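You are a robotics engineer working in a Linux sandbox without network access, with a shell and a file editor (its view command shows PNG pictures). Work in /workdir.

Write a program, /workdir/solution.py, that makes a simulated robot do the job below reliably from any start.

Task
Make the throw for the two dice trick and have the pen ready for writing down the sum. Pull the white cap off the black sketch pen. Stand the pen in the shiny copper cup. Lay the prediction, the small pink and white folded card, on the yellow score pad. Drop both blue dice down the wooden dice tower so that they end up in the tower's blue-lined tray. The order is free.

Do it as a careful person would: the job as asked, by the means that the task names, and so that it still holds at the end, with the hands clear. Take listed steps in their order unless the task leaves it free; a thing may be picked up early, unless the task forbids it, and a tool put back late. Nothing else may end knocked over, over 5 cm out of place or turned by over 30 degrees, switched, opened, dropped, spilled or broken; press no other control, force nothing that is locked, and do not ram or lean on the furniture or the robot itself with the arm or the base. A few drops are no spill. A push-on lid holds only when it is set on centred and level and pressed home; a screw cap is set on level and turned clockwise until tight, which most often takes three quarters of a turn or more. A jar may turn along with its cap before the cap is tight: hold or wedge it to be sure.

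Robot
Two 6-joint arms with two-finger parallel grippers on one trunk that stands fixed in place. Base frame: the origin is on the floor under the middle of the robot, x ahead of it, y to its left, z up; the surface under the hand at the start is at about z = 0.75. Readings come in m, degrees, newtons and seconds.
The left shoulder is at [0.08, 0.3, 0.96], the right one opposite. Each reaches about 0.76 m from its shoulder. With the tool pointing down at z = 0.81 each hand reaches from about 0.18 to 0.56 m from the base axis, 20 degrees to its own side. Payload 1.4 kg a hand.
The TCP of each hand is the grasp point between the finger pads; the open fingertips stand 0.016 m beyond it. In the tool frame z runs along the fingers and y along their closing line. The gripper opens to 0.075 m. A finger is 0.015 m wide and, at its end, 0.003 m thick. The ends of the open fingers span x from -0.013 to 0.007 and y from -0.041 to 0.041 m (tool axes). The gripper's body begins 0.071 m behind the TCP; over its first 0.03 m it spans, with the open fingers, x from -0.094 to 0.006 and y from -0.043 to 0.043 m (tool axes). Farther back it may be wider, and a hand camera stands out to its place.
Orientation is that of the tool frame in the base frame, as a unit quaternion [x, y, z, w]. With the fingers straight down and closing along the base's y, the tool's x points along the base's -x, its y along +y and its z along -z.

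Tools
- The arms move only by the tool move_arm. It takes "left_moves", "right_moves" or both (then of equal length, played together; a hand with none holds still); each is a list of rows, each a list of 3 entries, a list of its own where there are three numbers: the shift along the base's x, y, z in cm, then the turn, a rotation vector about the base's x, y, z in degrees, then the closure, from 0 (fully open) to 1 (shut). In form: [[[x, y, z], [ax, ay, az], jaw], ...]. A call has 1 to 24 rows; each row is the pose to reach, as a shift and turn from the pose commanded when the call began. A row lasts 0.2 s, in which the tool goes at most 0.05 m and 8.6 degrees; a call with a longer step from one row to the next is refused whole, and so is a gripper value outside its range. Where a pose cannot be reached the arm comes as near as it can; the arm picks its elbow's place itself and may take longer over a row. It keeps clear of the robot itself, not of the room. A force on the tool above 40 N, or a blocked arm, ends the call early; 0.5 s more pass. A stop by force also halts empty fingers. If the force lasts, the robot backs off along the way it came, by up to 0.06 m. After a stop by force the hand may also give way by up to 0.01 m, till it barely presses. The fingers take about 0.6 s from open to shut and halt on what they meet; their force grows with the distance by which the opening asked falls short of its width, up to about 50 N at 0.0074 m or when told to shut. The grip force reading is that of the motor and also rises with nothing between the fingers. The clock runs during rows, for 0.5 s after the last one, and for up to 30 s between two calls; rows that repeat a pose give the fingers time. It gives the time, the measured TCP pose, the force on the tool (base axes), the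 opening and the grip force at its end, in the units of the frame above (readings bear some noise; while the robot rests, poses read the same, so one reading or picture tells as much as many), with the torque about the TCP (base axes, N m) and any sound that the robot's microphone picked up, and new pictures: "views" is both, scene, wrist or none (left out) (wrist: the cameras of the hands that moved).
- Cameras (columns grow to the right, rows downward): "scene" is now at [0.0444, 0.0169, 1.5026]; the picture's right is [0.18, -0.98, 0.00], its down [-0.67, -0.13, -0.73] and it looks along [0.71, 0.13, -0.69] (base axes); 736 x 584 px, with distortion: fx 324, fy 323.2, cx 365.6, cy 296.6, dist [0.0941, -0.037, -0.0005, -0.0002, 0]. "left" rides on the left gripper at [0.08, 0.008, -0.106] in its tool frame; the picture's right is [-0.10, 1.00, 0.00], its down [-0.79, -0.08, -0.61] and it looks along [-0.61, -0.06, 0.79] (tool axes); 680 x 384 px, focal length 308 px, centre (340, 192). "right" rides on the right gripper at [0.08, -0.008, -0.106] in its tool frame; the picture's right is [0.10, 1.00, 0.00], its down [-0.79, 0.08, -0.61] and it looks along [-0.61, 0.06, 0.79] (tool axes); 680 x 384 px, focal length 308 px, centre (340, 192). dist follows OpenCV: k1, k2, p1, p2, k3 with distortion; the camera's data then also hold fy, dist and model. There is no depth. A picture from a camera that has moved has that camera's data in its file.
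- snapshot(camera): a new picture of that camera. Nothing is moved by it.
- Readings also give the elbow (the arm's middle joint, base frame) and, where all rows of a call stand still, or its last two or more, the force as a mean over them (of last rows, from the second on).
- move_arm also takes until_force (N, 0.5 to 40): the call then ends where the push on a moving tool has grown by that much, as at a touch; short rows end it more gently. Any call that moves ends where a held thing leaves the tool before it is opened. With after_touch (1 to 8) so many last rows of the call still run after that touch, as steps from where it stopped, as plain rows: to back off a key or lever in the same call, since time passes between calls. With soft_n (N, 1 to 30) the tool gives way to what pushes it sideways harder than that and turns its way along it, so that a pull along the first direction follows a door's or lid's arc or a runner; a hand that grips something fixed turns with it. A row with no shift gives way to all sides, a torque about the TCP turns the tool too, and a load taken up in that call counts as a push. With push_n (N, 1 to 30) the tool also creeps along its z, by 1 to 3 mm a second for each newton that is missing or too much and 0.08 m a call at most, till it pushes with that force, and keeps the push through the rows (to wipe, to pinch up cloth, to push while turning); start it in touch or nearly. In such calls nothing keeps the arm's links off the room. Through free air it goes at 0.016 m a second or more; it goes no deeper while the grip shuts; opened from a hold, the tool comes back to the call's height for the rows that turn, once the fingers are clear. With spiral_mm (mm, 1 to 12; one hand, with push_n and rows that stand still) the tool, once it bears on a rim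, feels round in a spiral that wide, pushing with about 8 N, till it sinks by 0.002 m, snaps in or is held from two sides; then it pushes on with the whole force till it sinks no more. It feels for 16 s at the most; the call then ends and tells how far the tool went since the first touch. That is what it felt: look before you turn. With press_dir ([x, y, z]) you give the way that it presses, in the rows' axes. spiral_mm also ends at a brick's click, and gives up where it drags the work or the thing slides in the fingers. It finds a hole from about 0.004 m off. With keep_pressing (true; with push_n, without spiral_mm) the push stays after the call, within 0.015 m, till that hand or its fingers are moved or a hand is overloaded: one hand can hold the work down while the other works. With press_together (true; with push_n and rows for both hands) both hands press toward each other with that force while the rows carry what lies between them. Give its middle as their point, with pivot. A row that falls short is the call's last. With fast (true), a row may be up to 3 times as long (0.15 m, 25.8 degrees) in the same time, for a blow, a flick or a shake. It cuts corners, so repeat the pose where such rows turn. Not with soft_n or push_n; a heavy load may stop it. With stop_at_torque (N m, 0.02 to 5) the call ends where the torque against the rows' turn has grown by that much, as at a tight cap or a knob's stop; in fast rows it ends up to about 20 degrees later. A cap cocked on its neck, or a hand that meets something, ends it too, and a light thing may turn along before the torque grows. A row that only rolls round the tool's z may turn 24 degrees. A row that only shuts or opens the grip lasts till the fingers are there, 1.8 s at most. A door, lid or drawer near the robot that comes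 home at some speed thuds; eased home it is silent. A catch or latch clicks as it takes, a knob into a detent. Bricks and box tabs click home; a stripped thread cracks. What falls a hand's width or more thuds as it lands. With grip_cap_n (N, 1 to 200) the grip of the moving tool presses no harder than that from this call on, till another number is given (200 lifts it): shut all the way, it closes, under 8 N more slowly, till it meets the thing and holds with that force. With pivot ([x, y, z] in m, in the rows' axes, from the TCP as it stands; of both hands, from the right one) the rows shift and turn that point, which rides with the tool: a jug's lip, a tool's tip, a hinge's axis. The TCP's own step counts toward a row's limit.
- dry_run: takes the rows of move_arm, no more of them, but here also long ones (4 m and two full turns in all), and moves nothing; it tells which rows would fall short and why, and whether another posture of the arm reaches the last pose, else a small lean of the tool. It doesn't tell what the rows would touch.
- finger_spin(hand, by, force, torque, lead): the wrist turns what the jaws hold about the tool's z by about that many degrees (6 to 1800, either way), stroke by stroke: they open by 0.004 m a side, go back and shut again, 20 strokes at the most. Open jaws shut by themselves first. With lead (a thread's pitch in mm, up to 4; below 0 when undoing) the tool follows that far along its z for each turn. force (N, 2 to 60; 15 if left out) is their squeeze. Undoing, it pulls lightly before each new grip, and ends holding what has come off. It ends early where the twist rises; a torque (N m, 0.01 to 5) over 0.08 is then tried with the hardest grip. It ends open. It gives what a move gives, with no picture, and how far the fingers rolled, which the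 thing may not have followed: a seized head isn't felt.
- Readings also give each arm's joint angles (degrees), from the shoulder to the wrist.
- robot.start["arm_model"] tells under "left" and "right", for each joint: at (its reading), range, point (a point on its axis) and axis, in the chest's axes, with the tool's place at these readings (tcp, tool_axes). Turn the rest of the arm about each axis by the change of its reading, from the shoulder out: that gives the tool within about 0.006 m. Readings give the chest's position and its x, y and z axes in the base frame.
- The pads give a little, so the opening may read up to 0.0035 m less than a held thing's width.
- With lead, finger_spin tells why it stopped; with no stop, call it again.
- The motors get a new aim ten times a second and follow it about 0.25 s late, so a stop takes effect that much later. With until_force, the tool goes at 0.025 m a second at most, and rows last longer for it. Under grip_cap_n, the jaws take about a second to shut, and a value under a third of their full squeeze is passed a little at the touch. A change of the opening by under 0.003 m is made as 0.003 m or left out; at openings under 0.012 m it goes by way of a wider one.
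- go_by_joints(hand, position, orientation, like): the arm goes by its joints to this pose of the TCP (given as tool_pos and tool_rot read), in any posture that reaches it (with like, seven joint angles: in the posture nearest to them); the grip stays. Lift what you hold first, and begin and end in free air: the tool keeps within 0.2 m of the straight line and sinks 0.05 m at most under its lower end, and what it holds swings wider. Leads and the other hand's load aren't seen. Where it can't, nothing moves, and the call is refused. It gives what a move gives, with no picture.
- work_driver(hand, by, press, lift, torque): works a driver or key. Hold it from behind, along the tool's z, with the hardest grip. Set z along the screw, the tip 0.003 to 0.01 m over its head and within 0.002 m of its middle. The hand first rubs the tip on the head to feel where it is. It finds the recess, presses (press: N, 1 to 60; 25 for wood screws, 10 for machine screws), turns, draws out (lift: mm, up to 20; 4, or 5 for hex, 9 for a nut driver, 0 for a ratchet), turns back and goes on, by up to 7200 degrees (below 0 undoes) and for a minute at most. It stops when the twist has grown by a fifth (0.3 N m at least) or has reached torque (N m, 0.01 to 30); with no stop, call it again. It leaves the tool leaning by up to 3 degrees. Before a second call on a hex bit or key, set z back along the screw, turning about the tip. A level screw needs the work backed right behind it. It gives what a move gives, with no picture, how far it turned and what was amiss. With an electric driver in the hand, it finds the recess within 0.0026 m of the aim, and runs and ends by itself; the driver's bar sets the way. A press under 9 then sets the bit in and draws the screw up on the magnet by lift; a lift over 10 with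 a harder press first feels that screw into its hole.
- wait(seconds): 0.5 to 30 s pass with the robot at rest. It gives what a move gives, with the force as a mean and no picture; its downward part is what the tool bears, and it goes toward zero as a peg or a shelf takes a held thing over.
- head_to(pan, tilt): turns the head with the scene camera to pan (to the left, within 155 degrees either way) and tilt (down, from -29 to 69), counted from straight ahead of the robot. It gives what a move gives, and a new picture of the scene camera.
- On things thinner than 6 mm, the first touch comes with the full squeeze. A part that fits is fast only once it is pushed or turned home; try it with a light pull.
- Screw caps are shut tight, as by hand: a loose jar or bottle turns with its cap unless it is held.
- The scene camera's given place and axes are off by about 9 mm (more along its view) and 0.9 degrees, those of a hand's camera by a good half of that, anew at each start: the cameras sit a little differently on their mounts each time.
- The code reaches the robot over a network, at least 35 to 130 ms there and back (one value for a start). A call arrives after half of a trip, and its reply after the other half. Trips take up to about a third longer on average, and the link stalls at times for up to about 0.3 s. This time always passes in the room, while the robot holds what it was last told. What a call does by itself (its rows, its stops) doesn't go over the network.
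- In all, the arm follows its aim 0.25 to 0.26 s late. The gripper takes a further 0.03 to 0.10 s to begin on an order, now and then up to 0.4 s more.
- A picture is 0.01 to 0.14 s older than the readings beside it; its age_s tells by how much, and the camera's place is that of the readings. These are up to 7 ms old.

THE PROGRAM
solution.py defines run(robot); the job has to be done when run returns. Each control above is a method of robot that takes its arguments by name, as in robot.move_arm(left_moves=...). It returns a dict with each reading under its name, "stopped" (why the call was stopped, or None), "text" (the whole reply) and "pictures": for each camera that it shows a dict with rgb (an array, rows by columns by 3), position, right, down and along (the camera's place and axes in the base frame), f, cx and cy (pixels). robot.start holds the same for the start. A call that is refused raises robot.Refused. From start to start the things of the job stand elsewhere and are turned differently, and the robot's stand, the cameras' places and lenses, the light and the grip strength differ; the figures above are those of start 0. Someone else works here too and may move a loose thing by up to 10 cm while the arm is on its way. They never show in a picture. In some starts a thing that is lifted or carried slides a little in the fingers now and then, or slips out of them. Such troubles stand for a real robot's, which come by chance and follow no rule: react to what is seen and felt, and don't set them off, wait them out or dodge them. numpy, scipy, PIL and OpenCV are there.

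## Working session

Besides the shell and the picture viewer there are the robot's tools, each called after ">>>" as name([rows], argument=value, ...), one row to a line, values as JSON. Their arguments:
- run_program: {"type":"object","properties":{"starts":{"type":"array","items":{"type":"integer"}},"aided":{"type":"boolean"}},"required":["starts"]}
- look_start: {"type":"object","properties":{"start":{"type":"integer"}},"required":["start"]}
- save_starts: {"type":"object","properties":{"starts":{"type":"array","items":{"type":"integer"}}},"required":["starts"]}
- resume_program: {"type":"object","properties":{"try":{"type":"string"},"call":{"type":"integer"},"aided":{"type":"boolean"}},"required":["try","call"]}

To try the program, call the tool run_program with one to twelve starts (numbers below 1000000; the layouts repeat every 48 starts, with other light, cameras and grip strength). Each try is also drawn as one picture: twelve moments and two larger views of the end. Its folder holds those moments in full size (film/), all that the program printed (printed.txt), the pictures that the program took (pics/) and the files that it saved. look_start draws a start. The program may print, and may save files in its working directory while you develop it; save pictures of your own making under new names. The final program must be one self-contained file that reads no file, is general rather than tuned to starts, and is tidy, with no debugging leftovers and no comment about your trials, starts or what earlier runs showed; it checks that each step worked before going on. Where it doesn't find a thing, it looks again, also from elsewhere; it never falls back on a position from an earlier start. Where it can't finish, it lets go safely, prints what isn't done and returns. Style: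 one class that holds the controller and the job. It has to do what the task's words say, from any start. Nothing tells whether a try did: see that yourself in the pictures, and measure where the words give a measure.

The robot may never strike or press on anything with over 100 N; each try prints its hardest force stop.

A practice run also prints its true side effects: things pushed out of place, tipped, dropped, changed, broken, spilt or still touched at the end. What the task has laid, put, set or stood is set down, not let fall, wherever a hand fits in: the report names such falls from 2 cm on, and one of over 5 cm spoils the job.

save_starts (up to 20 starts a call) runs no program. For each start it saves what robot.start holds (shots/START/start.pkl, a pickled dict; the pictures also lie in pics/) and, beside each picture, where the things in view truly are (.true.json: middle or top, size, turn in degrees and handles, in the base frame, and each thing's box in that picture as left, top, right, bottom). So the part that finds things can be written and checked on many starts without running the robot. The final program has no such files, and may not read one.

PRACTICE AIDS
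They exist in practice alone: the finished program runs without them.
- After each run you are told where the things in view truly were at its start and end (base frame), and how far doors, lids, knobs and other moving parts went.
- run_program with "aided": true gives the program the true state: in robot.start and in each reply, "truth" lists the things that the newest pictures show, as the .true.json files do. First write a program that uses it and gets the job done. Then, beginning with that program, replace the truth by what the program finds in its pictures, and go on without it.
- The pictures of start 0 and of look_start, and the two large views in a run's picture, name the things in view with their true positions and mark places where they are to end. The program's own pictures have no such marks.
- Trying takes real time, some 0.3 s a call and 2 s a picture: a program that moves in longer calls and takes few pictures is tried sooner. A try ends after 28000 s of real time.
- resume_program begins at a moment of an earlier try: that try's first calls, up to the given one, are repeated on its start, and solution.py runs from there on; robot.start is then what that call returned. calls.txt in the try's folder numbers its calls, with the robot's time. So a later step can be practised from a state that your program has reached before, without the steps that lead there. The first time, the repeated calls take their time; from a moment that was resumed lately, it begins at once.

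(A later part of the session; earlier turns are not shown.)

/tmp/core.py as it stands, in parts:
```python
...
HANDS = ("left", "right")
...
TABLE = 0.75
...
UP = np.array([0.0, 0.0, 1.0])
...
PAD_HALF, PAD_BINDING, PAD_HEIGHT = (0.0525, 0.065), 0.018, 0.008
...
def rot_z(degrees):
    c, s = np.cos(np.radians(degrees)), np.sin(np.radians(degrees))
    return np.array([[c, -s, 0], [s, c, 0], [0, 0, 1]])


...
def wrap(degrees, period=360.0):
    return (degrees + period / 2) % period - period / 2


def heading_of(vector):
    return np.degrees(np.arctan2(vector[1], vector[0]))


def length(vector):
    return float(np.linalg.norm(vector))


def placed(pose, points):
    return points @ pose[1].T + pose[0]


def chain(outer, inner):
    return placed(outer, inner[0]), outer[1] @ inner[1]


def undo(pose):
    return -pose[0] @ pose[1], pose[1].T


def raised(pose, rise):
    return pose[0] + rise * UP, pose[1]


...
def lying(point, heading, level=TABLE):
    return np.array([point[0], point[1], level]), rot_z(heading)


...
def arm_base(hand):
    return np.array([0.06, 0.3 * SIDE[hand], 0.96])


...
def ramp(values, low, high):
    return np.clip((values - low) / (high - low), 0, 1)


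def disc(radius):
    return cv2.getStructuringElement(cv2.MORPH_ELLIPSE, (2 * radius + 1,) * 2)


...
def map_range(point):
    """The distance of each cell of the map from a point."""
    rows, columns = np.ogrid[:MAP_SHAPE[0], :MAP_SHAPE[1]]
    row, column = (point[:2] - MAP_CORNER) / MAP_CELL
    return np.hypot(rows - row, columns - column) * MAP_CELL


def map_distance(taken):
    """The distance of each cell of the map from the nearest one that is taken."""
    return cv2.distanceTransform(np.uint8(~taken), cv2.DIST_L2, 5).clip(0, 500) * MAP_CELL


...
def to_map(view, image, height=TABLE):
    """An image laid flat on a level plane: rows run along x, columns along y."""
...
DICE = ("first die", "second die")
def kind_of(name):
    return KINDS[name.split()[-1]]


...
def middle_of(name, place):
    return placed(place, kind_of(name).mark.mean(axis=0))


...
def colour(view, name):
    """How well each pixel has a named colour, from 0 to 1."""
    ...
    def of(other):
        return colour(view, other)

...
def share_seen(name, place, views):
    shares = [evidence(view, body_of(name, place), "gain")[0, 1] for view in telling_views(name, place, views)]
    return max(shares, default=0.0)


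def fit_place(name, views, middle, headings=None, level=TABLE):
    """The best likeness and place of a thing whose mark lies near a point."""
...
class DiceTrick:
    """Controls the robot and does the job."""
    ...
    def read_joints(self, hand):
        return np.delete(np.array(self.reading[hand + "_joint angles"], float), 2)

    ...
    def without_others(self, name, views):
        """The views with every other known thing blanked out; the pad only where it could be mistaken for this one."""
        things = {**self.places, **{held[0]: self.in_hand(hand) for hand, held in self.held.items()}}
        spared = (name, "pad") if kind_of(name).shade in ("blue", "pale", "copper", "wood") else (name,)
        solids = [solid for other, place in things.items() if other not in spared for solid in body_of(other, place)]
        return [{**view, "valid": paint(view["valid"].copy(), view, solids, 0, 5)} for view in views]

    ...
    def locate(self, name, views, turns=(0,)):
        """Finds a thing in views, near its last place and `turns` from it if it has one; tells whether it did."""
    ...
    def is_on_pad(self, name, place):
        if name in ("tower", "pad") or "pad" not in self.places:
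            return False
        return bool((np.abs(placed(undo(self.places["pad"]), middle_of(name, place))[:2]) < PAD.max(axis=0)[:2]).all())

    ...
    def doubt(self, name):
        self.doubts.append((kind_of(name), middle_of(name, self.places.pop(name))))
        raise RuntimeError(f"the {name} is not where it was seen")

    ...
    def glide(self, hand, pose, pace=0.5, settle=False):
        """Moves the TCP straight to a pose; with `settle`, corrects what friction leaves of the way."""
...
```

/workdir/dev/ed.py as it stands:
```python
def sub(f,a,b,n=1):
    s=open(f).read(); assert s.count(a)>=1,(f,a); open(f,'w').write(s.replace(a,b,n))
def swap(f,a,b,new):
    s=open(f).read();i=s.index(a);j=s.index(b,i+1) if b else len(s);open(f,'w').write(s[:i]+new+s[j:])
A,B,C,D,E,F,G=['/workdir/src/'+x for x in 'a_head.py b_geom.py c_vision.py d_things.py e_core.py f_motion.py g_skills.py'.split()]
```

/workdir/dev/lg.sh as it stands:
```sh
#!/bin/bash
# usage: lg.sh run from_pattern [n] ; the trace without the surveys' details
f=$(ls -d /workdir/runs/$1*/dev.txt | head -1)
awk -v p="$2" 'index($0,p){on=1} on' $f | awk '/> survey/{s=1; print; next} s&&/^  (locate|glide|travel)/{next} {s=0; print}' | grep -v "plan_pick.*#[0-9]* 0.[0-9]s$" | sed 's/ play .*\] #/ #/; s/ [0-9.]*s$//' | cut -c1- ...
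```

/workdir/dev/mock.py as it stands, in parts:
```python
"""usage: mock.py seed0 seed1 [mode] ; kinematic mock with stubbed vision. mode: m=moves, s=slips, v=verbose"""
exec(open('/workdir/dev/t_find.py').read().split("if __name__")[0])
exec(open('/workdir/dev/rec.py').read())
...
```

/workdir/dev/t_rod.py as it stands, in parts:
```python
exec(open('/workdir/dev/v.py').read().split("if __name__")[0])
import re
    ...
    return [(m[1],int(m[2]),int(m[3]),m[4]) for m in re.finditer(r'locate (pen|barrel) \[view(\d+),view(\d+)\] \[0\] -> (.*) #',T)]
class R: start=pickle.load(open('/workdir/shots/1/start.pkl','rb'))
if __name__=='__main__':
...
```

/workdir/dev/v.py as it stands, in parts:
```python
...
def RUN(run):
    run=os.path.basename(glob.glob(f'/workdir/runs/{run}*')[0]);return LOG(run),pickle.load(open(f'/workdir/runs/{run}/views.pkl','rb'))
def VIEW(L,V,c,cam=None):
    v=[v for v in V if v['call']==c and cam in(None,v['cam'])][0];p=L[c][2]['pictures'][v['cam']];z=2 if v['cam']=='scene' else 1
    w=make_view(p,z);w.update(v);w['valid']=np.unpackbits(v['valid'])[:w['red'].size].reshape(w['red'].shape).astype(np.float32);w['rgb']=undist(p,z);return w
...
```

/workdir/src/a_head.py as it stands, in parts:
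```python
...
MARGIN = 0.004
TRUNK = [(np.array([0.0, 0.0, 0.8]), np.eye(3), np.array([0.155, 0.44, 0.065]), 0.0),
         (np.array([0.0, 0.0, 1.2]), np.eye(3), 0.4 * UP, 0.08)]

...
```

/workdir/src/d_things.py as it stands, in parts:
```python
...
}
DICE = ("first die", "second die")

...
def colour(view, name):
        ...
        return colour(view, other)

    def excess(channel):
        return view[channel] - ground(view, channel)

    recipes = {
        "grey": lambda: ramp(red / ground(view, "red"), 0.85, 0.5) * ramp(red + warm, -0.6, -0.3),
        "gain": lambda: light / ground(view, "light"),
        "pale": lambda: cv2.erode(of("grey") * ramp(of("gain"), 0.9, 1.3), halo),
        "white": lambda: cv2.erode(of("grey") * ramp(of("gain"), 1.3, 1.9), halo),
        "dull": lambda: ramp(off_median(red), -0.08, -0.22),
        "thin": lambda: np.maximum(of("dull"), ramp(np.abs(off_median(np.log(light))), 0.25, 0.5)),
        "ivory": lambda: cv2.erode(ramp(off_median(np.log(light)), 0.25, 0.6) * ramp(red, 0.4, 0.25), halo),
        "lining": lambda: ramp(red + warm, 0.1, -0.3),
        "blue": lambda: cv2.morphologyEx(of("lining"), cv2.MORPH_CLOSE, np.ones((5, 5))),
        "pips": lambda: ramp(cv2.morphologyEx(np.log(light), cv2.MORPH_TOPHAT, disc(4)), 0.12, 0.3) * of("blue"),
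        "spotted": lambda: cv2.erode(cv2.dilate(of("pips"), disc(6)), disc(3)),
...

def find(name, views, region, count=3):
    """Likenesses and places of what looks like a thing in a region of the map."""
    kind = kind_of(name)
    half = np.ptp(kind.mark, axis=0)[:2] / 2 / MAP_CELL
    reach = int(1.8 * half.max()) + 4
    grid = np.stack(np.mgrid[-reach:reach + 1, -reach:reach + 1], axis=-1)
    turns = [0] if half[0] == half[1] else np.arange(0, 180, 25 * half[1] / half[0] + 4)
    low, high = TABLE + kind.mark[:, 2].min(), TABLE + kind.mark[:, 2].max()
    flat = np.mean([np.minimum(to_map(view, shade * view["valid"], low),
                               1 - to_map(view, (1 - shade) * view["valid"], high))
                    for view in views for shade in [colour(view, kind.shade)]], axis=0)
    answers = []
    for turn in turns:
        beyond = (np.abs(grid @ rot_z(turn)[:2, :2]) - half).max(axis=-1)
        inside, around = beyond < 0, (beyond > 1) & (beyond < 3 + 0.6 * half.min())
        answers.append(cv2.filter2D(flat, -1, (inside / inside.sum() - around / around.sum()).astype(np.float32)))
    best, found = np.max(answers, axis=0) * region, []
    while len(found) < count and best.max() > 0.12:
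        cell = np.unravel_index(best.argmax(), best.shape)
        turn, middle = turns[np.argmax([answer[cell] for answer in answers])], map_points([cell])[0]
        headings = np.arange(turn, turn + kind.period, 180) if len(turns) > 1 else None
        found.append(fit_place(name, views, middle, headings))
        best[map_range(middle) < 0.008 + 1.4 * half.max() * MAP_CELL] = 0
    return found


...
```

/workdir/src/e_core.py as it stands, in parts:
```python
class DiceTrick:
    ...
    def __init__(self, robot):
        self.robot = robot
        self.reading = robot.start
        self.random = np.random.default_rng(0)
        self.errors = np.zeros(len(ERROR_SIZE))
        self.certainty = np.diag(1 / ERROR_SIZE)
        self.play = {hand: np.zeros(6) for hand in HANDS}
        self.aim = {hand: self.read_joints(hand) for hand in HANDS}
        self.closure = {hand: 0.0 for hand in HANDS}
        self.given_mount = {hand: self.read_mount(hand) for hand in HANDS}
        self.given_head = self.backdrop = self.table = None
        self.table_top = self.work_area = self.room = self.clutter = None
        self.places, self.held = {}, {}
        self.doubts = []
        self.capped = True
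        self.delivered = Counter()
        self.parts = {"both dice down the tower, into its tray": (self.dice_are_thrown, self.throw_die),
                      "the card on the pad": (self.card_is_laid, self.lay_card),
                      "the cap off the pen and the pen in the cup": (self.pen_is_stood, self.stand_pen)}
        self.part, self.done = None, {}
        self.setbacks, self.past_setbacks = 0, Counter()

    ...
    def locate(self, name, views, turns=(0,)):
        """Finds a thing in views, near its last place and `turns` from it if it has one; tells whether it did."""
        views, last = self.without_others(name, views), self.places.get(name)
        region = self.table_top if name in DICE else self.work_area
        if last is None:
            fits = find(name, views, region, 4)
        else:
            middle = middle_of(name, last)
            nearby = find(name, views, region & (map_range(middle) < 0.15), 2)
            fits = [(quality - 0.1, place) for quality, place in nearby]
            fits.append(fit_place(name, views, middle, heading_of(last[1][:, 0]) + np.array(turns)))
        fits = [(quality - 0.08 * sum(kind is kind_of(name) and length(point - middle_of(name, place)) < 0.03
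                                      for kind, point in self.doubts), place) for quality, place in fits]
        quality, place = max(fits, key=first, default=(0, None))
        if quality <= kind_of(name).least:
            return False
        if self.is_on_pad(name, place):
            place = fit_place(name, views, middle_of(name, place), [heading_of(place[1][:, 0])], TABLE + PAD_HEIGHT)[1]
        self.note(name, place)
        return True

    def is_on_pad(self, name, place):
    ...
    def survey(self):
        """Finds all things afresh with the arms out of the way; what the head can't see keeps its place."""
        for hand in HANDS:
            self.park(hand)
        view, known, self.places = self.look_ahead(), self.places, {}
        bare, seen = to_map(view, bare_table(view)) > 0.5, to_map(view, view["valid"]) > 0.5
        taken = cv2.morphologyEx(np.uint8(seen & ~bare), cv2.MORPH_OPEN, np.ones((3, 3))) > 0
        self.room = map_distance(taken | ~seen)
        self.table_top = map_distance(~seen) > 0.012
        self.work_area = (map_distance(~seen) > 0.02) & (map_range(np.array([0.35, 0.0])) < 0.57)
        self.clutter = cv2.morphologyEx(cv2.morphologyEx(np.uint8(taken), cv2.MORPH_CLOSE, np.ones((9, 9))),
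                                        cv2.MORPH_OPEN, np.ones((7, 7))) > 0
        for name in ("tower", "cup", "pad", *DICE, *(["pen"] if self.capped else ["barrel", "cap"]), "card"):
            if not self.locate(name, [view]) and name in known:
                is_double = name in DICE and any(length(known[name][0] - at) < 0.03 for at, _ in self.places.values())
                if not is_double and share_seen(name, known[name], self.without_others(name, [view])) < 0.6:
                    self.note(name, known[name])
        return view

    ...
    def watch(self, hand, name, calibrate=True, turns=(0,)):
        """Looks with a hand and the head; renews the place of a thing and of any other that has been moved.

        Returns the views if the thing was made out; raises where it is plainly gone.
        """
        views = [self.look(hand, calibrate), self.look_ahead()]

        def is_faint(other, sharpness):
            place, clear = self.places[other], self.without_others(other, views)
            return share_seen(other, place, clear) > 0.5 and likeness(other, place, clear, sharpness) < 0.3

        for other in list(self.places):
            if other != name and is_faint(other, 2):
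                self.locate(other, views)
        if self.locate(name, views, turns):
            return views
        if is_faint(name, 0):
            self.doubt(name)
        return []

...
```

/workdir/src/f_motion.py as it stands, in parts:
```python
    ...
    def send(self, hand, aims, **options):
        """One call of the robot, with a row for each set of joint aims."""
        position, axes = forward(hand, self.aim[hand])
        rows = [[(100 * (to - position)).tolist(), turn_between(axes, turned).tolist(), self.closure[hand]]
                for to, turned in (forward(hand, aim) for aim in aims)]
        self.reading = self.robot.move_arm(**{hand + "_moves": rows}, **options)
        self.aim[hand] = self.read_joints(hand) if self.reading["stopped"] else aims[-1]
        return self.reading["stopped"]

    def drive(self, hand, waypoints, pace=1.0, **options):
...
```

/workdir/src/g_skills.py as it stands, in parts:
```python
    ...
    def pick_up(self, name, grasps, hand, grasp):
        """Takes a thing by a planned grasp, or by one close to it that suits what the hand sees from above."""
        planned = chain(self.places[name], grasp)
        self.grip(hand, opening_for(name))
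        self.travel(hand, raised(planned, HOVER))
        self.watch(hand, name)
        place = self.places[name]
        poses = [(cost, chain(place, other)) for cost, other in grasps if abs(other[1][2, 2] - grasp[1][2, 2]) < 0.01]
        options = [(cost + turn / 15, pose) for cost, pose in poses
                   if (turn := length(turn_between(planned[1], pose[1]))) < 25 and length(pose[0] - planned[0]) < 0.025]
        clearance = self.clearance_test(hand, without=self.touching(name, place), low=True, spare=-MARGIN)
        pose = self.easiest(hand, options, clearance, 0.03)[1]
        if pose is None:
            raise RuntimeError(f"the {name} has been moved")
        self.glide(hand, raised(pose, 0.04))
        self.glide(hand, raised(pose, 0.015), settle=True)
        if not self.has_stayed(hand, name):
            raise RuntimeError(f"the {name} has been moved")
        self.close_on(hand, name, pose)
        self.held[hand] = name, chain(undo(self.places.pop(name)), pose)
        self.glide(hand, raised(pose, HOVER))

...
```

```bash
cd /workdir; python3 - <<'E'
exec(open('dev/ed.py').read())
sub(D,'''def find(name, views, region, count=3):''','''def without_slide(name, place, last):
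    """A rod with a hidden end seems to slide along itself; where it lies on its last line, that is taken back."""
    aside = placed(undo(last), middle_of(name, place))[1]
    turn = wrap(heading_of(place[1][:, 0]) - heading_of(last[1][:, 0]), 180)
    if abs(aside) > 0.01 or abs(turn) > 10:
        return place
    centre = kind_of(name).mark.mean(axis=0)
    return chain(last, lying(centre + [0, aside, 0] - rot_z(turn) @ centre, turn, 0.0))


def find(name, views, region, count=3):''')
sub(E,'''        if self.is_on_pad(name, place):
            place = fit_place(name, views, middle_of(name, place), [heading_of(place[1][:, 0])], TABLE + PAD_HEIGHT)[1]
''','''        if self.is_on_pad(name, place):
            place = fit_place(name, views, middle_of(name, place), [heading_of(place[1][:, 0])], TABLE + PAD_HEIGHT)[1]
        if last is not None and len(turns) == 1 and kind_of(name).shade == "thin":
            place = without_slide(name, place, last)
''')
sub(A,'''TRUNK = [(np.array([0.0, 0.0, 0.8]), np.eye(3), np.array([0.155, 0.44, 0.065]), 0.0),
         (np.array([0.0, 0.0, 1.2]), np.eye(3), 0.4 * UP, 0.08)]''','''TRUNK = [(np.array([0.0, 0.0, 0.8]), np.eye(3), np.array([0.17, 0.45, 0.078]), 0.0),
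         (np.array([0.0, 0.0, 1.2]), np.eye(3), 0.4 * UP, 0.08),
         (np.array([0.06, 0.3, 0.91]), np.eye(3), 0.09 * UP, 0.07),
         (np.array([0.06, -0.3, 0.91]), np.eye(3), 0.09 * UP, 0.07)]''')
sub(F,'''        """One call of the robot, with a row for each set of joint aims."""''','''        """One call of the robot, with a row for each set of joint aims; returns why it ended early, if it did."""''')
sub(F,'''        self.aim[hand] = self.read_joints(hand) if self.reading["stopped"] else aims[-1]
        return self.reading["stopped"]
''','''        stopped = self.reading["stopped"] or ("out of reach" if "out of reach" in self.reading["text"] else None)
        self.aim[hand] = self.read_joints(hand) if stopped else aims[-1]
        return stopped

    def anchor(self, hand):
        """Commands the pose that a hand is in: a call that ended early leaves the commanded pose in doubt."""
        joints, reading = self.read_joints(hand), self.reading
        with suppress(self.robot.Refused):
            self.reading = self.robot.go_by_joints(hand=hand, position=reading[hand + "_tool_pos"],
                                                   orientation=reading[hand + "_tool_rot"],
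                                                   like=reading[hand + "_joint angles"])
            self.aim[hand] = joints
''')
sub(G,'''                self.glide(hand, raised(pose, 0.04))
        for hand, (name, _)''','''                self.glide(hand, raised(pose, 0.04))
            self.anchor(hand)
        for hand, (name, _)''')
E
dev/lg.sh 032_start9606 "> lay_card" 24; grep "locate \(card\|cup\)" runs/032_start9606/dev.txt | cut -c1-90 | head -22
```

```text
 > lay_card  #125
  > need pad card #125
   travel left [369, 351, 937]h9t0 ->  err [-0.1, -1.0, -1.1] F [-1.7, 0.6, -1.1] #126
   hand_view left True -> view127 #127
   locate card [view127] -> True [455, 374, 750]h-38 q=0.81 #127
  > inspect card #128
   travel left [429, 369, 892]h11t0 ->  err [0.1, -0.4, 1.0] F [-4.1, -0.2, 0.4] #128
   hand_view left True -> view129 #129
   locate card [view129,view130]  -> False [455, 374, 750]h-38 q=0.57 #130
TROUBLE the card is not where it was seen #130
 > clear_up  #131
 > survey  #132
 count_dice view133 -> 1  #133
 travel right [451, -328, 995]h-5t15 ->  err [1.2, -1.4, -0.6] F [-0.7, -0.5, 0.4] #134
 hand_view right True -> view135 #135
 locate tower [view135] -> True [590, -298, 750]h18 q=0.84 #135
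 count_dice view135 -> 1  #135
 > lay_card  #136
  > need pad card #136
   travel left [430, 380, 892]h-14t0 ->  err [0.1, 1.3, 0.5] F [-4.5, -1.1, -0.4] #137
   hand_view left True -> view138 #138
   locate card [view138] -> True [455, 374, 750]h-37 q=0.86 #138
  > inspect card #139
   travel left [429, 369, 892]h11t0 ->  err [-0.6, 0.3, 0.3] F [-3.2, -0.6, 0.3] #139
  locate cup [view4] -> True [368, 308, 750]h0 q=0.81 #4 0.3s
  locate card [view4] -> False - #4 1.4s
  locate cup [view16] -> True [366, 299, 750]h0 q=0.81 #16 0.3s
  locate card [view16] -> False - #16 1.3s
  locate cup [view44] -> True [366, 298, 750]h0 q=0.81 #44 0.3s
  locate card [view44] -> False - #44 1.3s
  locate cup [view76] -> True [367, 299, 750]h0 q=0.81 #76 0.3s
  locate card [view76] -> False - #76 0.5s
  locate cup [view99] -> True [369, 298, 750]h0 q=0.81 #99 0.1s
  locate card [view99] -> False - #99 0.8s
  locate cup [view122] -> True [369, 298, 750]h0 q=0.81 #122 0.3s
  locate card [view122] -> False - #122 1.1s
   locate card [view127] -> True [455, 374, 750]h-38 q=0.81 #127 1.3s
   locate card [view129,view130]  -> False [455, 374, 750]h-38 q=0.57 #130 1.1s
  locate cup [view133] -> True [368, 298, 750]h0 q=0.82 #133 0.3s
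  locate card [view133] -> False - #133 1.1s
   locate card [view138] -> True [455, 374, 750]h-37 q=0.86 #138 1.4s
   locate card [view140,view141]  -> False [455, 374, 750]h-37 q=0.57 #141 1.1s
  locate cup [view144] -> True [368, 298, 750]h0 q=0.81 #144 0.3s
  locate card [view144] -> False - #144 1.1s
   locate card [view149] -> True [455, 373, 750]h-36 q=0.86 #149 1.5s
   locate card [view151,view152]  -> False [455, 373, 750]h-36 q=0.57 #152 1.0s
```

```bash
cd /workdir; python3 dev/v.py 032_start9606 129:-:card 129:pale:card 130:-:card:3 130:pale:card:3
```

```text
(no output)
```

View /workdir/view/a.png

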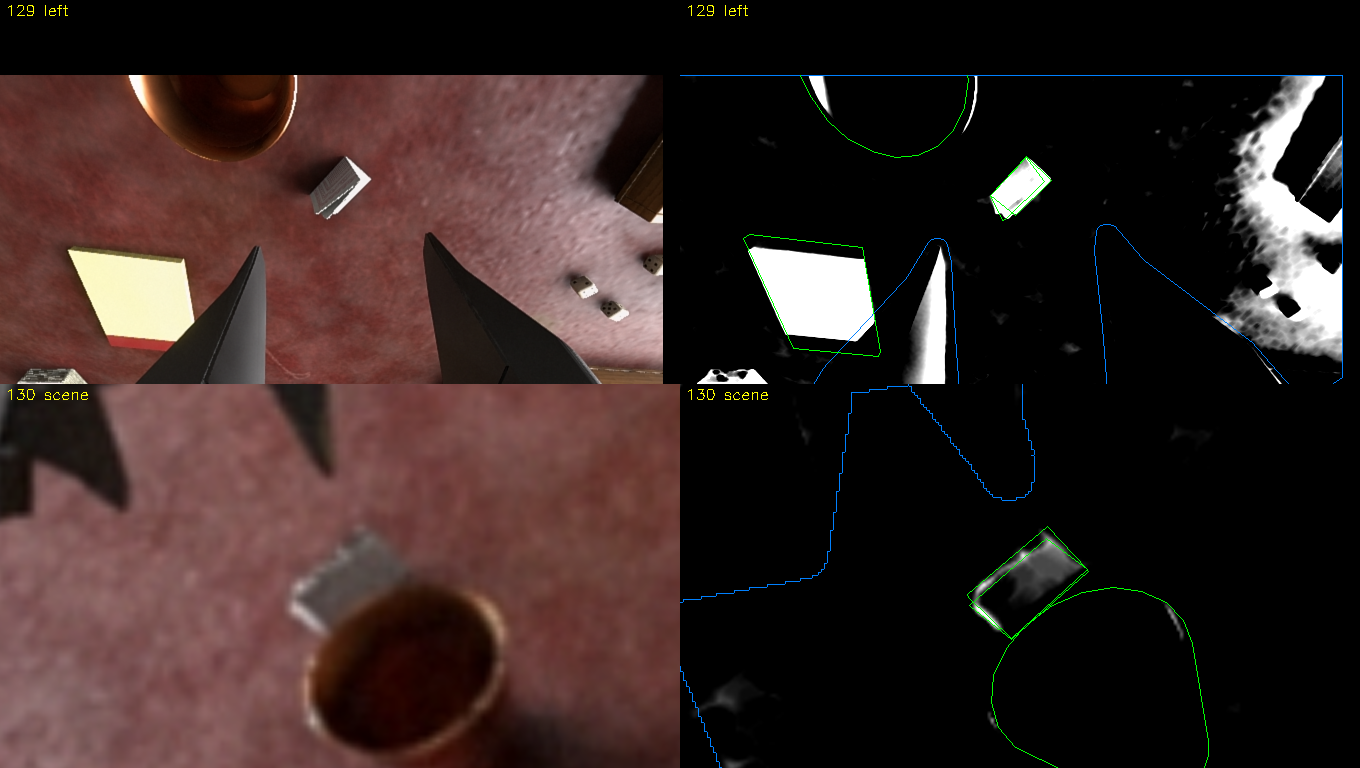

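```bash
cd /workdir; ls shots | wc -l; cat dev/t_find.py | cut -c1-220; ls runs/*/views.pkl | wc -l; du -sh runs; df -h /workdir | tail -1
```

```text
80
exec(open('/workdir/dev/load.py').read())
import time
NAMES={'die':'blue die','cup':'conjuring cup','pad':'score pad','card':'folded card','pen':'black sketch pen','tower':'dice tower','cap':'pen cap'}
def tplaces(s,k):
    out=[]
    for t in truth(s)[NAMES[k]]:
        p=lying(t['centre'],t['yaw'])
        if k=='pen': p=lying(t['centre'],t['yaw']+180);p=(placed(p,np.array([-0.064,0,0])),p[1])
        out.append(p)
    return out
def err(s,k,p):
    t=min(tplaces(s,k),key=lambda t:length(middle_of(k,t)-middle_of(k,p)));e=(middle_of(k,p)-middle_of(k,t))[:2]*1e3
    return f'({e[0]:.0f},{e[1]:.0f},{wrap(heading_of(p[1][:,0])-heading_of(t[1][:,0]),KINDS[k].period or 1):.0f})' if length(e)<40 else f'@{p[0][0]:.2f},{p[0][1]:.2f}'
REG=(np.minimum(map_range(arm_base('left')),map_range(arm_base('right')))<0.8)
def masked(v,places,name,table):
    valid=v['valid']*paint(np.zeros_like(v['valid']),v,[table],1)
    for n,p in places.items():
        if n not in(name,'pad') and name not in('tower',): paint(valid,v,body_of(n,p),0,5)
    return {**v,'valid':valid}
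if __name__=='__main__':
  for r in RUNS:
    s,head,vs=DATA(r);table=table_points(head);P={};out=[]
    for n in('tower','cup','pad','a die','b die','pen','card'):
        k=n.split()[-1];t0=time.time();F=sorted(find(n,[masked(head,P,n,table)],REG),key=lambda f:-f[0])
        if F:P[n]=F[0][1]
        out.append(f'{k} '+' '.join(f'{q:.2f}{err(s,k,p)}' for q,p in F[:2])+f' [{time.time()-t0:.1f}]')
    print(s,' | '.join(out))
83
6.9G	runs
/dev/vda        252G  9.0G   73G  12% /
```

```bash
cd /workdir; cat > dev/t_card.py <<'E'
exec(open('/workdir/dev/v.py').read().split("if __name__")[0])
exec('NAMES'+open('/workdir/dev/t_find.py').read().split("NAMES",1)[1].split("if __name__")[0])
import re
class R: start=pickle.load(open('/workdir/shots/1/start.pkl','rb'))
AREA=map_range(np.array([0.35,0.]))<.57
RAMPS=[(0.9,1.3),(0.7,1.05),(0.5,0.85),(0.3,0.6)]
def judge(v,p):
    out=[]
    for lo,hi in RAMPS:
        v['colours']['pale']=cv2.erode(colour(v,'grey')*ramp(colour(v,'gain'),lo,hi),disc(v['zoom'])).astype(np.float32)
        m=middle_of('card',p);q=fit_place('card',[v],m,[heading_of(p[1][:,0])])[0]
        seen=to_map(v,v['valid'])>.5
        F=[(q,middle_of('card',f)) for q,f in find('card',[v],AREA&(map_distance(~seen)>.01)&(map_range(m)>.05),3) if length(middle_of('card',f)-m)>.03]
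        fq,fp=max(F,key=first,default=(0,np.zeros(3)));out.append((q,fq,fp))
    return out
res=[]
part=int(sys.argv[1])
for f in sorted(glob.glob('/workdir/runs/0[23]*/views.pkl'))[part::2]:
    run=f.split('/')[-2]
    if run[:3] in('020','021','028','031'): continue
    T=open(f.replace('views.pkl','dev.txt')).read();m=re.search(r'inspect card.*\n(?:.*\n){1,3}.*locate card \[view(\d+),view(\d+)\].*\[(\d+), (-?\d+), 750\]h(-?\d+)',T)
    if not m: continue
    L,V=RUN(run);p=lying((int(m[3])/1e3,int(m[4])/1e3),int(m[5]))
    heads=[v['call'] for v in V if v['cam']=='scene' and v['call']<int(m[1])][-1:]
    hov=[v['call'] for v in V if v['cam']!='scene' and v['call']>int(m[2])][:1]
    for c,tag in [(c,'head') for c in heads]+[(int(m[1]),'insp')]+[(c,'hover') for c in hov]:
        v=VIEW(L,V,c);d=DiceTrick(R);d.places=dict([w for w in V if w['call']==int(m[2])][0]['places']);v=d.without_others('card',[v])[0]
        if share_seen('card',p,[v])>.5: res.append((run,tag,judge(v,p)))
    del L,V
pickle.dump(res,open(f'/tmp/card{part}.pkl','wb'))
E
export OMP_NUM_THREADS=1; (timeout 570 python3 dev/t_card.py 0 & timeout 570 python3 dev/t_card.py 1; wait) 2>&1 | tail -5
python3 - <<'E'
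import pickle,numpy as np
R=sum([pickle.load(open(f'/tmp/card{i}.pkl','rb')) for i in (0,1)],[])
for tag in('head','insp','hover'):
    X=[r for r in R if r[1]==tag];print(tag,len(X))
    for k in range(4):
        print('  true',np.sort([r[2][k][0] for r in X])[[0,1,2,3,len(X)//2]].round(2),'false',np.sort([r[2][k][1] for r in X])[[len(X)//2,-4,-3,-2,-1]].round(2),[ (r[0][9:],r[2][k][2][:2].round(2).tolist()) for r in sorted(X,key=lambda r:-r[2][k][1])[:2]])
E
```

```text
    L,V=RUN(run);p=lying((int(m[3])/1e3,int(m[4])/1e3),int(m[5]))
        ~~~^^^^^
  File "<string>", line 4, in RUN
  File "<string>", line 5, in LOG
FileNotFoundError: [Errno 2] No such file or directory: '/workdir/runs/027_start193/log.pkl'Traceback (most recent call last):
  File "<stdin>", line 2, in <module>
FileNotFoundError: [Errno 2] No such file or directory: '/tmp/card0.pkl'
```

```bash
cd /workdir; sed -i "s/    if run\[:3\] in('020','021','028','031'): continue/    if run[:3] in('028','031') or not os.path.exists(f.replace('views','log')): continue/" dev/t_card.py; ls runs/*/log.pkl | cut -c6-8 | uniq -c | tr '\n' ' '
export OMP_NUM_THREADS=1; (timeout 560 python3 dev/t_card.py 0 & timeout 560 python3 dev/t_card.py 1; wait) 2>&1 | tail -5
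cat > dev/t_card2.py <<'E'
import pickle,numpy as np
R=sum([pickle.load(open(f'/tmp/card{i}.pkl','rb')) for i in (0,1)],[])
for tag in sorted({r[1] for r in R}):
    X=[r for r in R if r[1]==tag];print(tag,len(X))
    for k in range(len(X[0][2])):
        print('  true',np.sort([r[2][k][0] for r in X])[[0,1,2,3,len(X)//2]].round(2),'false',np.sort([r[2][k][1] for r in X])[[len(X)//2,-4,-3,-2,-1]].round(2),[ (str(r[0])[-5:],r[2][k][2][:2].round(2).tolist()) for r in sorted(X,key=lambda r:-r[2][k][1])[:2]])
E
python3 dev/t_card2.py
```

```text
      1 002       1 003       1 009       4 018       8 019       8 020       6 021       8 028       8 030       8 031       8 032 head 24
  true [0.24 0.61 0.61 0.66 0.85] false [0.36 0.43 0.43 0.44 0.46] [('t4849', [0.82, -0.02]), ('t9619', [0.77, 0.08])]
  true [0.69 0.7  0.72 0.73 0.87] false [0.43 0.44 0.45 0.46 0.46] [('t4849', [0.81, -0.06]), ('t9619', [0.76, 0.08])]
  true [0.73 0.75 0.75 0.77 0.86] false [0.44 0.46 0.46 0.46 0.48] [('t4849', [0.81, -0.06]), ('t9619', [0.76, 0.08])]
  true [0.76 0.77 0.78 0.78 0.86] false [0.44 0.45 0.46 0.46 0.48] [('t4849', [0.81, -0.06]), ('t9614', [0.83, 0.05])]
hover 23
  true [0.   0.41 0.41 0.41 0.87] false [0.47 0.67 0.71 0.75 0.79] [('t1509', [0.93, 0.02]), ('32058', [0.83, 0.04])]
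  true [0.   0.4  0.41 0.41 0.89] false [0.49 0.72 0.73 0.8  0.81] [('t3710', [0.82, 0.06]), ('t3710', [0.82, 0.06])]
  true [0.   0.39 0.41 0.42 0.9 ] false [0.48 0.72 0.8  0.81 0.82] [('t3710', [0.82, 0.06]), ('t3710', [0.82, 0.06])]
  true [0.   0.43 0.43 0.44 0.9 ] false [0.48 0.72 0.8  0.81 0.82] [('t3710', [0.82, 0.06]), ('t3710', [0.82, 0.06])]
insp 24
  true [0.71 0.77 0.8  0.86 0.91] false [0.49 0.73 0.78 0.81 0.82] [('t3710', [0.89, -0.21]), ('t9614', [0.89, -0.21])]
  true [0.71 0.79 0.8  0.84 0.9 ] false [0.49 0.69 0.78 0.81 0.82] [('t3710', [0.89, -0.21]), ('t9614', [0.89, -0.21])]
  true [0.71 0.79 0.8  0.84 0.89] false [0.5  0.7  0.78 0.81 0.82] [('t3710', [0.89, -0.21]), ('t9614', [0.89, -0.21])]
  true [0.72 0.8  0.8  0.84 0.89] false [0.5  0.71 0.78 0.81 0.82] [('t3710', [0.89, -0.21]), ('t9614', [0.89, -0.21])]
```

```bash
cd /workdir; python3 - <<'E'
exec(open('dev/ed.py').read())
sub(D,'ramp(of("gain"), 0.9, 1.3)','ramp(of("gain"), 0.5, 0.85)')
sub(E,'''        region = self.table_top if name in DICE else self.work_area
''','''        region = self.table_top if name in DICE else self.work_area if name in TARGETS else self.within_reach
''')
sub(E,'self.table_top = self.work_area = self.room','self.table_top = self.work_area = self.within_reach = self.room')
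sub(E,'''        self.clutter = cv2.morphologyEx(cv2''','''        self.within_reach = self.work_area & (np.minimum(*(map_range(arm_base(hand)) for hand in HANDS)) < 0.72)
        self.clutter = cv2.morphologyEx(cv2''')
sub(E,'for name in ("tower", "cup", "pad", *DICE,','for name in (*TARGETS, *DICE,')
sub(D,'DICE = ("first die", "second die")','TARGETS, DICE = ("tower", "cup", "pad"), ("first die", "second die")')
sub(E,'''        if self.locate(name, views, turns):
''','''        if self.locate(name, views, turns) or self.locate(name, views[:1], turns):
''')
E
dev/lg.sh 032_start9606 "> throw_die" 70 | grep -A12 "bring_to" | cut -c1-130; cat dev/t_esc.py | head -30 | cut -c1-200; ls dev
```

```text
  > bring_to right tower  #31
   travel right [558, -208, 1024]h21t40 ->  err [-1.1, 0.3, 0.5] F [-0.1, -0.7, 1.0] #31
   hand_view right True -> view32 #32
   locate tower [view32,view33] [0] -> True [588, -291, 750]h17 q=0.72 #33
   glide right [556, -208, 1024]h21t40 ->  err [0.2, -0.7, -0.8] F [-3.1, -0.6, -3.6] #35
   glide right [556, -208, 986]h21t40 ->  err [-0.4, -0.7, -0.5] F [7.9, 0.6, 1.6] #37
   hand_view right False -> view38 #38
   locate tower [view38,view39] [0] -> True [586, -292, 750]h18 q=0.65 #39
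  > release right [556, -208, 974]h21t40 #40
   glide right [556, -208, 974]h21t40 0.25 ->  err [-1.2, 0.3, -0.2] F [5.3, 0.5, 2.1] #40
   grip right 0.03 -> 0.0301  #41
   glide right [556, -208, 1024]h21t40 ->  err [-0.3, 0.2, -1.2] F [-5.0, -0.8, -2.3] #42
 > survey  #43
--
  > bring_to right tower  #63
   travel right [557, -209, 1024]h20t40 ->  err [-1.7, -0.4, 0.3] F [0.4, -0.6, 1.0] #63
   hand_view right True -> view64 #64
   locate tower [view64,view65] [0] -> True [590, -292, 750]h18 q=0.71 #65
   glide right [557, -209, 1024]h20t40 ->  err [-1.0, -0.8, -0.8] F [-4.9, -1.0, -2.4] #66
   glide right [557, -209, 986]h20t40 ->  err [-0.2, -0.3, -1.8] F [5.7, 0.9, 0.8] #69
   hand_view right False -> view70 #70
   locate tower [view70,view71] [0] -> True [587, -290, 750]h17 q=0.65 #71
  > release right [557, -209, 974]h20t40 #72
   glide right [557, -209, 974]h20t40 0.25 ->  err [-0.8, -0.4, -3.2] F [6.0, 0.1, 0.6] #72
   grip right 0.03 -> 0.0299  #73
   glide right [557, -209, 1024]h20t40 ->  err [-0.8, 0.4, -1.1] F [-4.3, -1.2, -2.9] #74
 > survey  #75
import sys
ARG=sys.argv[1:];sys.argv=['x','0','0']; exec(open('/workdir/dev/mock.py').read().split("if __name__=='__main__':\n  mode")[0])
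ESC=[(-85,-349),(-18,-220),(59,-318),(131,-123),(103,-277),(152,-142),(-151,-208),(27,-255),(-82,-104),(75,-60),(-20,-160),(-110,-180)]
tot=Counter()
for lay in range(int(ARG[0]),int(ARG[1])):
    row=[]
    for i,e in enumerate(ESC):
        rng=np.random.default_rng(lay*100+i);M=Mock(lay,rng,'');d=Stub(M);d.parts={k:v for k,v in d.parts.items() if 'dice' in k}
        p=placed(M.P['tower'],np.array([e[0]*rng.choice([-1,1]),e[1],0])/1e3);del M.P['b die'];M.P['a die']=lying(p,rng.uniform(0,90));M.got['tower']=1;d.delivered['tower']=2
        if p[0]<.26 or any(solid_distance(so,p[None]+.005*UP)[0]<.011 for n in M.P if n!='a die' for so in bounds(n,M.P[n])): row.append('-');continue
        d.throw_die0=d.throw_die
        out=io.StringIO()
        with contextlib.redirect_stdout(out): d.run()
        ok=M.got['tower']==2;tot[ok]+=1
        row.append('ok' if ok else f"X{range_from(nearer_hand(p),p):.2f}({p[0]:.2f},{p[1]:.2f})")
    print(lay,*row,flush=True)
print(tot)
__pycache__
build.sh
c_cup.py
camerr.py
dsim.py
ed.py
exp1.py
exp10.py
exp11.py
exp12.py
exp13.py
exp14.py
exp2.py
exp3.py
exp4.py
exp5.py
exp6.py
exp7.py
exp8.py
exp9.py
exp_base.py
featt.py
fing.pkl
fing0.py
fit0.py
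fit1.py
kin.py
lg.sh
load.py
mk.sh
mock.py
mont.py
reach.py
rec.py
reg0.py
summ.py
t_body.py
t_body2.py
t_body3.py
t_card.py
t_card2.py
t_count.py
t_cup.py
t_d2.py
t_drop.py
t_esc.py
t_find.py
t_fing.py
t_pad.py
t_plan.py
t_rod.py
t_slide.py
util.py
v.py
```

```bash
cd /workdir; for f in exp9 exp10 exp11; do echo "== $f"; head -22 dev/$f.py | cut -c1-190; done; echo == dsim; head -12 dev/dsim.py | cut -c1-200; echo == t_d2; cat dev/t_d2.py | cut -c1-200 | head -20
```

```text
== exp9
_bounds = bounds
def bounds(name, place):
    if name != 'tower': return _bounds(name, place)
    B = lambda c, h: (placed(place, np.array(c)), place[1], np.array(h), 0.0)
    return [_bounds(name, place)[0], B((.052, 0, .015), (.002, .135, .013)), B((-.052, 0, .015), (.002, .135, .013)), B((0, -.131, .015), (.056, .002, .013))]
OPENINGS['die'] = 0.036
def run(robot):
    robot = Rec(robot); LOGF = open('dev.txt', 'w')
    d = DiceTrick(robot); instrument(d, robot, LOGF)
    T = [t for t in robot.start['truth'] if 'tower' in t['name']][0]; TP = undo(lying(T['centre'], T['yaw']))
    try:
        d.prepare(); d.survey()
        mouth = placed(d.places['tower'], np.array([0, SHAFT_MIDDLE, SHAFT_HEIGHT]))
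        opts = []
        for sw, tilt, roll, dist, dx in product(range(-60, 61, 20), range(-15, 90, 15), (0, 90, -90, 110, -110), (.13, .17), (0, .02, .05)):
            ax = tool_axes(bearing_from('right', mouth) + sw, tilt, roll); at, ca = d.mount('right')
            cam = mouth + dist*UP - dx*rot_z(bearing_from('right', mouth))[:, 0]; s = (mouth - .06*UP - cam) @ ax @ ca.T
            if s[2] > 0 and abs(s[0]/s[2]) < .7 and -.35 < s[1]/s[2] < -.1 + .3*(abs(s[0]/s[2]) < .1): opts.append((20*dx, (cam - ax @ at, ax)))
        pose = d.easiest('right', opts, d.clearance_test('right', spare=.01), 0.)[1]
        if pose is not None: d.travel('right', pose); d.look('right', False); LOGF.write('TOP LOOK\n')
        n = 0
        for step in range(22):
== exp10
_bounds = bounds
def bounds(name, place):
    if name != 'tower': return _bounds(name, place)
    B = lambda c, h: (placed(place, np.array(c)), place[1], np.array(h), 0.0)
    M = SHAFT_MIDDLE
    if TRAY_MODE: return [B((0, M, .115), (.044, .044, .113)), B((.056, 0, .012), (.0, .135, .013)), B((-.056, 0, .012), (.0, .135, .013)), B((0, -.135, .012), (.056, .0, .013))]
    return [B((0, M, .09), (.046, .046, .09)), _bounds(name, place)[1]] + [B((s*.044, M, .114), (.002, .046, .114)) for s in (1, -1)] + [B((0, M+s*.044, .114), (.046, .002, .114)) for s in (
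TRAY_MODE = False
GR = [((wrap(h, 90) / 25) ** 2 + t / 60, pinch((0, 0, DIE / 2), h, t, 0.005)) for h in range(0, 360, 15) for t in (0, 15, 30, 42, 52, 62) if h % 90 != 45]
def run(robot):
    global TRAY_MODE
    raw = robot; d = DiceTrick(robot); F = open('drops.txt', 'w'); rng = np.random.default_rng(start_no() + SEED)
    T = [t for t in robot.start['truth'] if 'tower' in t['name']][0]; TP = undo(lying(T['centre'], T['yaw']))
    dice = lambda r: [(placed(TP, np.array(t['centre'])), t['yaw']) for t in r.get('truth', []) if 'blue die' in t['name']]
    state = dict(n=0, last=None)
    def drop(h):
        for _ in range(8):
            x, y, z = CONDS[rng.integers(len(CONDS))]
            mouth = placed(d.places['tower'], np.array([x, y, z]) / 1e3)
            opts = [(abs(sw)/40 + abs(t-45)/40, (mouth - ax @ PINCH, ax)) for sw, t in product((0, -20, 20, -40, 40), range(20, 91, 10)) for ax in [tool_axes(bearing_from(h, mouth) + sw, t)]
            pose = d.easiest(h, opts, d.clearance_test(h, .028, NO_LOAD, spare=-.003), .06 if z < 240 else .02)[1]
            if pose is not None: break
== exp11
import contextlib
_bounds = bounds
def bounds(name, place):
    if name != 'tower': return _bounds(name, place)
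    B = lambda c, h: (placed(place, np.array(c)), place[1], np.array(h), 0.0)
    M = SHAFT_MIDDLE
    tray = [B((.054, 0, .012), (.0, .135, .014)), B((-.054, 0, .012), (.0, .135, .014)), B((0, -.133, .012), (.054, .0, .014))]
    if TRAY_MODE: return [B((0, M, .115), (.044, .044, .113))] + tray
    return [B((0, M, .09), (.046, .046, .09))] + tray + [B((s*.044, M, .114), (.002, .046, .114)) for s in (1, -1)] + [B((0, M+s*.044, .114), (.046, .002, .114)) for s in (1, -1)]
TRAY_MODE = False
GR = [((wrap(h, 90) / 25) ** 2 + t / 60, pinch((0, 0, DIE / 2), h, t, 0.006)) for h in range(0, 360, 15) for t in (0, 20, 38, 52) if h % 90 != 45]
def run(robot):
    raw = robot; d = DiceTrick(robot); F = open('drops.txt', 'w'); rng = np.random.default_rng(start_no() + SEED); h = 'right'
    def tower(r):
        T = [t for t in r['truth'] if 'tower' in t['name']][0]; return lying(T['centre'], T['yaw'])
    dice = lambda r: [(placed(undo(tower(r)), np.array(t['centre'])), t['yaw']) for t in r.get('truth', []) if 'blue die' in t['name']]
    S = dict(n=0, bad=[], fix=np.zeros(3), plans={})
    def fast(goal_pose, first=None, last=None):
        way = d.route(h, solve(h, *goal_pose), .25) or d.route(h, solve(h, *goal_pose), .05)
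        if way is None: raise RuntimeError('no way')
        d.follow(h, way + ([] if last is None else [inverse(h, *last)]))
    def drop():
== dsim
import numpy as np,sys,time,itertools
from scipy.spatial.transform import Rotation as Ro
f4=np.float32
H=9e-3
PTS=np.array([p for p in itertools.product((-1,0,1),repeat=3) if np.abs(p).sum()>=2],f4)*H
WT=np.where(np.abs(PTS).sum(1)>2.5*H,1,.5).astype(f4)
def seg(a,b,t):
    a=np.array(a)/1e3;b=np.array(b)/1e3;u=(b-a)/np.linalg.norm(b-a);n=np.array([-u[1],u[0]]);n*=np.sign(n[1]) if abs(n[1])>1e-6 else 1
    return ((a+b)/2-n*t/2e3).astype(f4),u.astype(f4),n.astype(f4),np.linalg.norm(b-a)/2,t/2e3
SEG=[seg((123,215),(78,170),5),seg((33,163),(88,110),5),seg((128,87),(30,0),30)]
def rect(y0,y1,z0,z1): return np.array([y0+y1,z0+z1],f4)/2e3,np.array([1,0],f4),np.array([0,1],f4),(y1-y0)/2e3,(z1-z0)/2e3
SEG+=[rect(30,38,70,230),rect(118,140,0,230),rect(-135,-127,-30,30),rect(-135,100,-30,6)]
== t_d2
import sys,glob,json,collections,numpy as np
O=collections.Counter();D=collections.defaultdict(list)
for p in sys.argv[1:]:
  for f in sorted(glob.glob(f'/workdir/runs/{p}*/drops.txt')):
    for l in open(f):
        if l.startswith('{'):
            j=json.loads(l);j['run']=f.split('/')[-2];D[tuple(j['cond'])].append(j)
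        else: O[f.split('/')[-2][4:],l.strip()[:50]]+=1
for c in sorted(D):
    E=np.array([j['end'] for j in D[c]]);A=np.array([j['at'] for j in D[c]])
    out=(np.abs(E[:,0])>56)|(np.abs(E[:,1])>135)
    print(c,'n',len(E),'out',out.sum(),'at',A.mean(0).round(),A.std(0).round(),'end y hist',np.histogram(E[~out,1],np.arange(-125,51,25))[0],'floor',(E[:,2]<-100).sum())
    for j,o in zip(D[c],out):
        if o: print('   OUT',j['run'],j['at'],j['end'])
if 'v' in sys.argv: print(dict(O))
```

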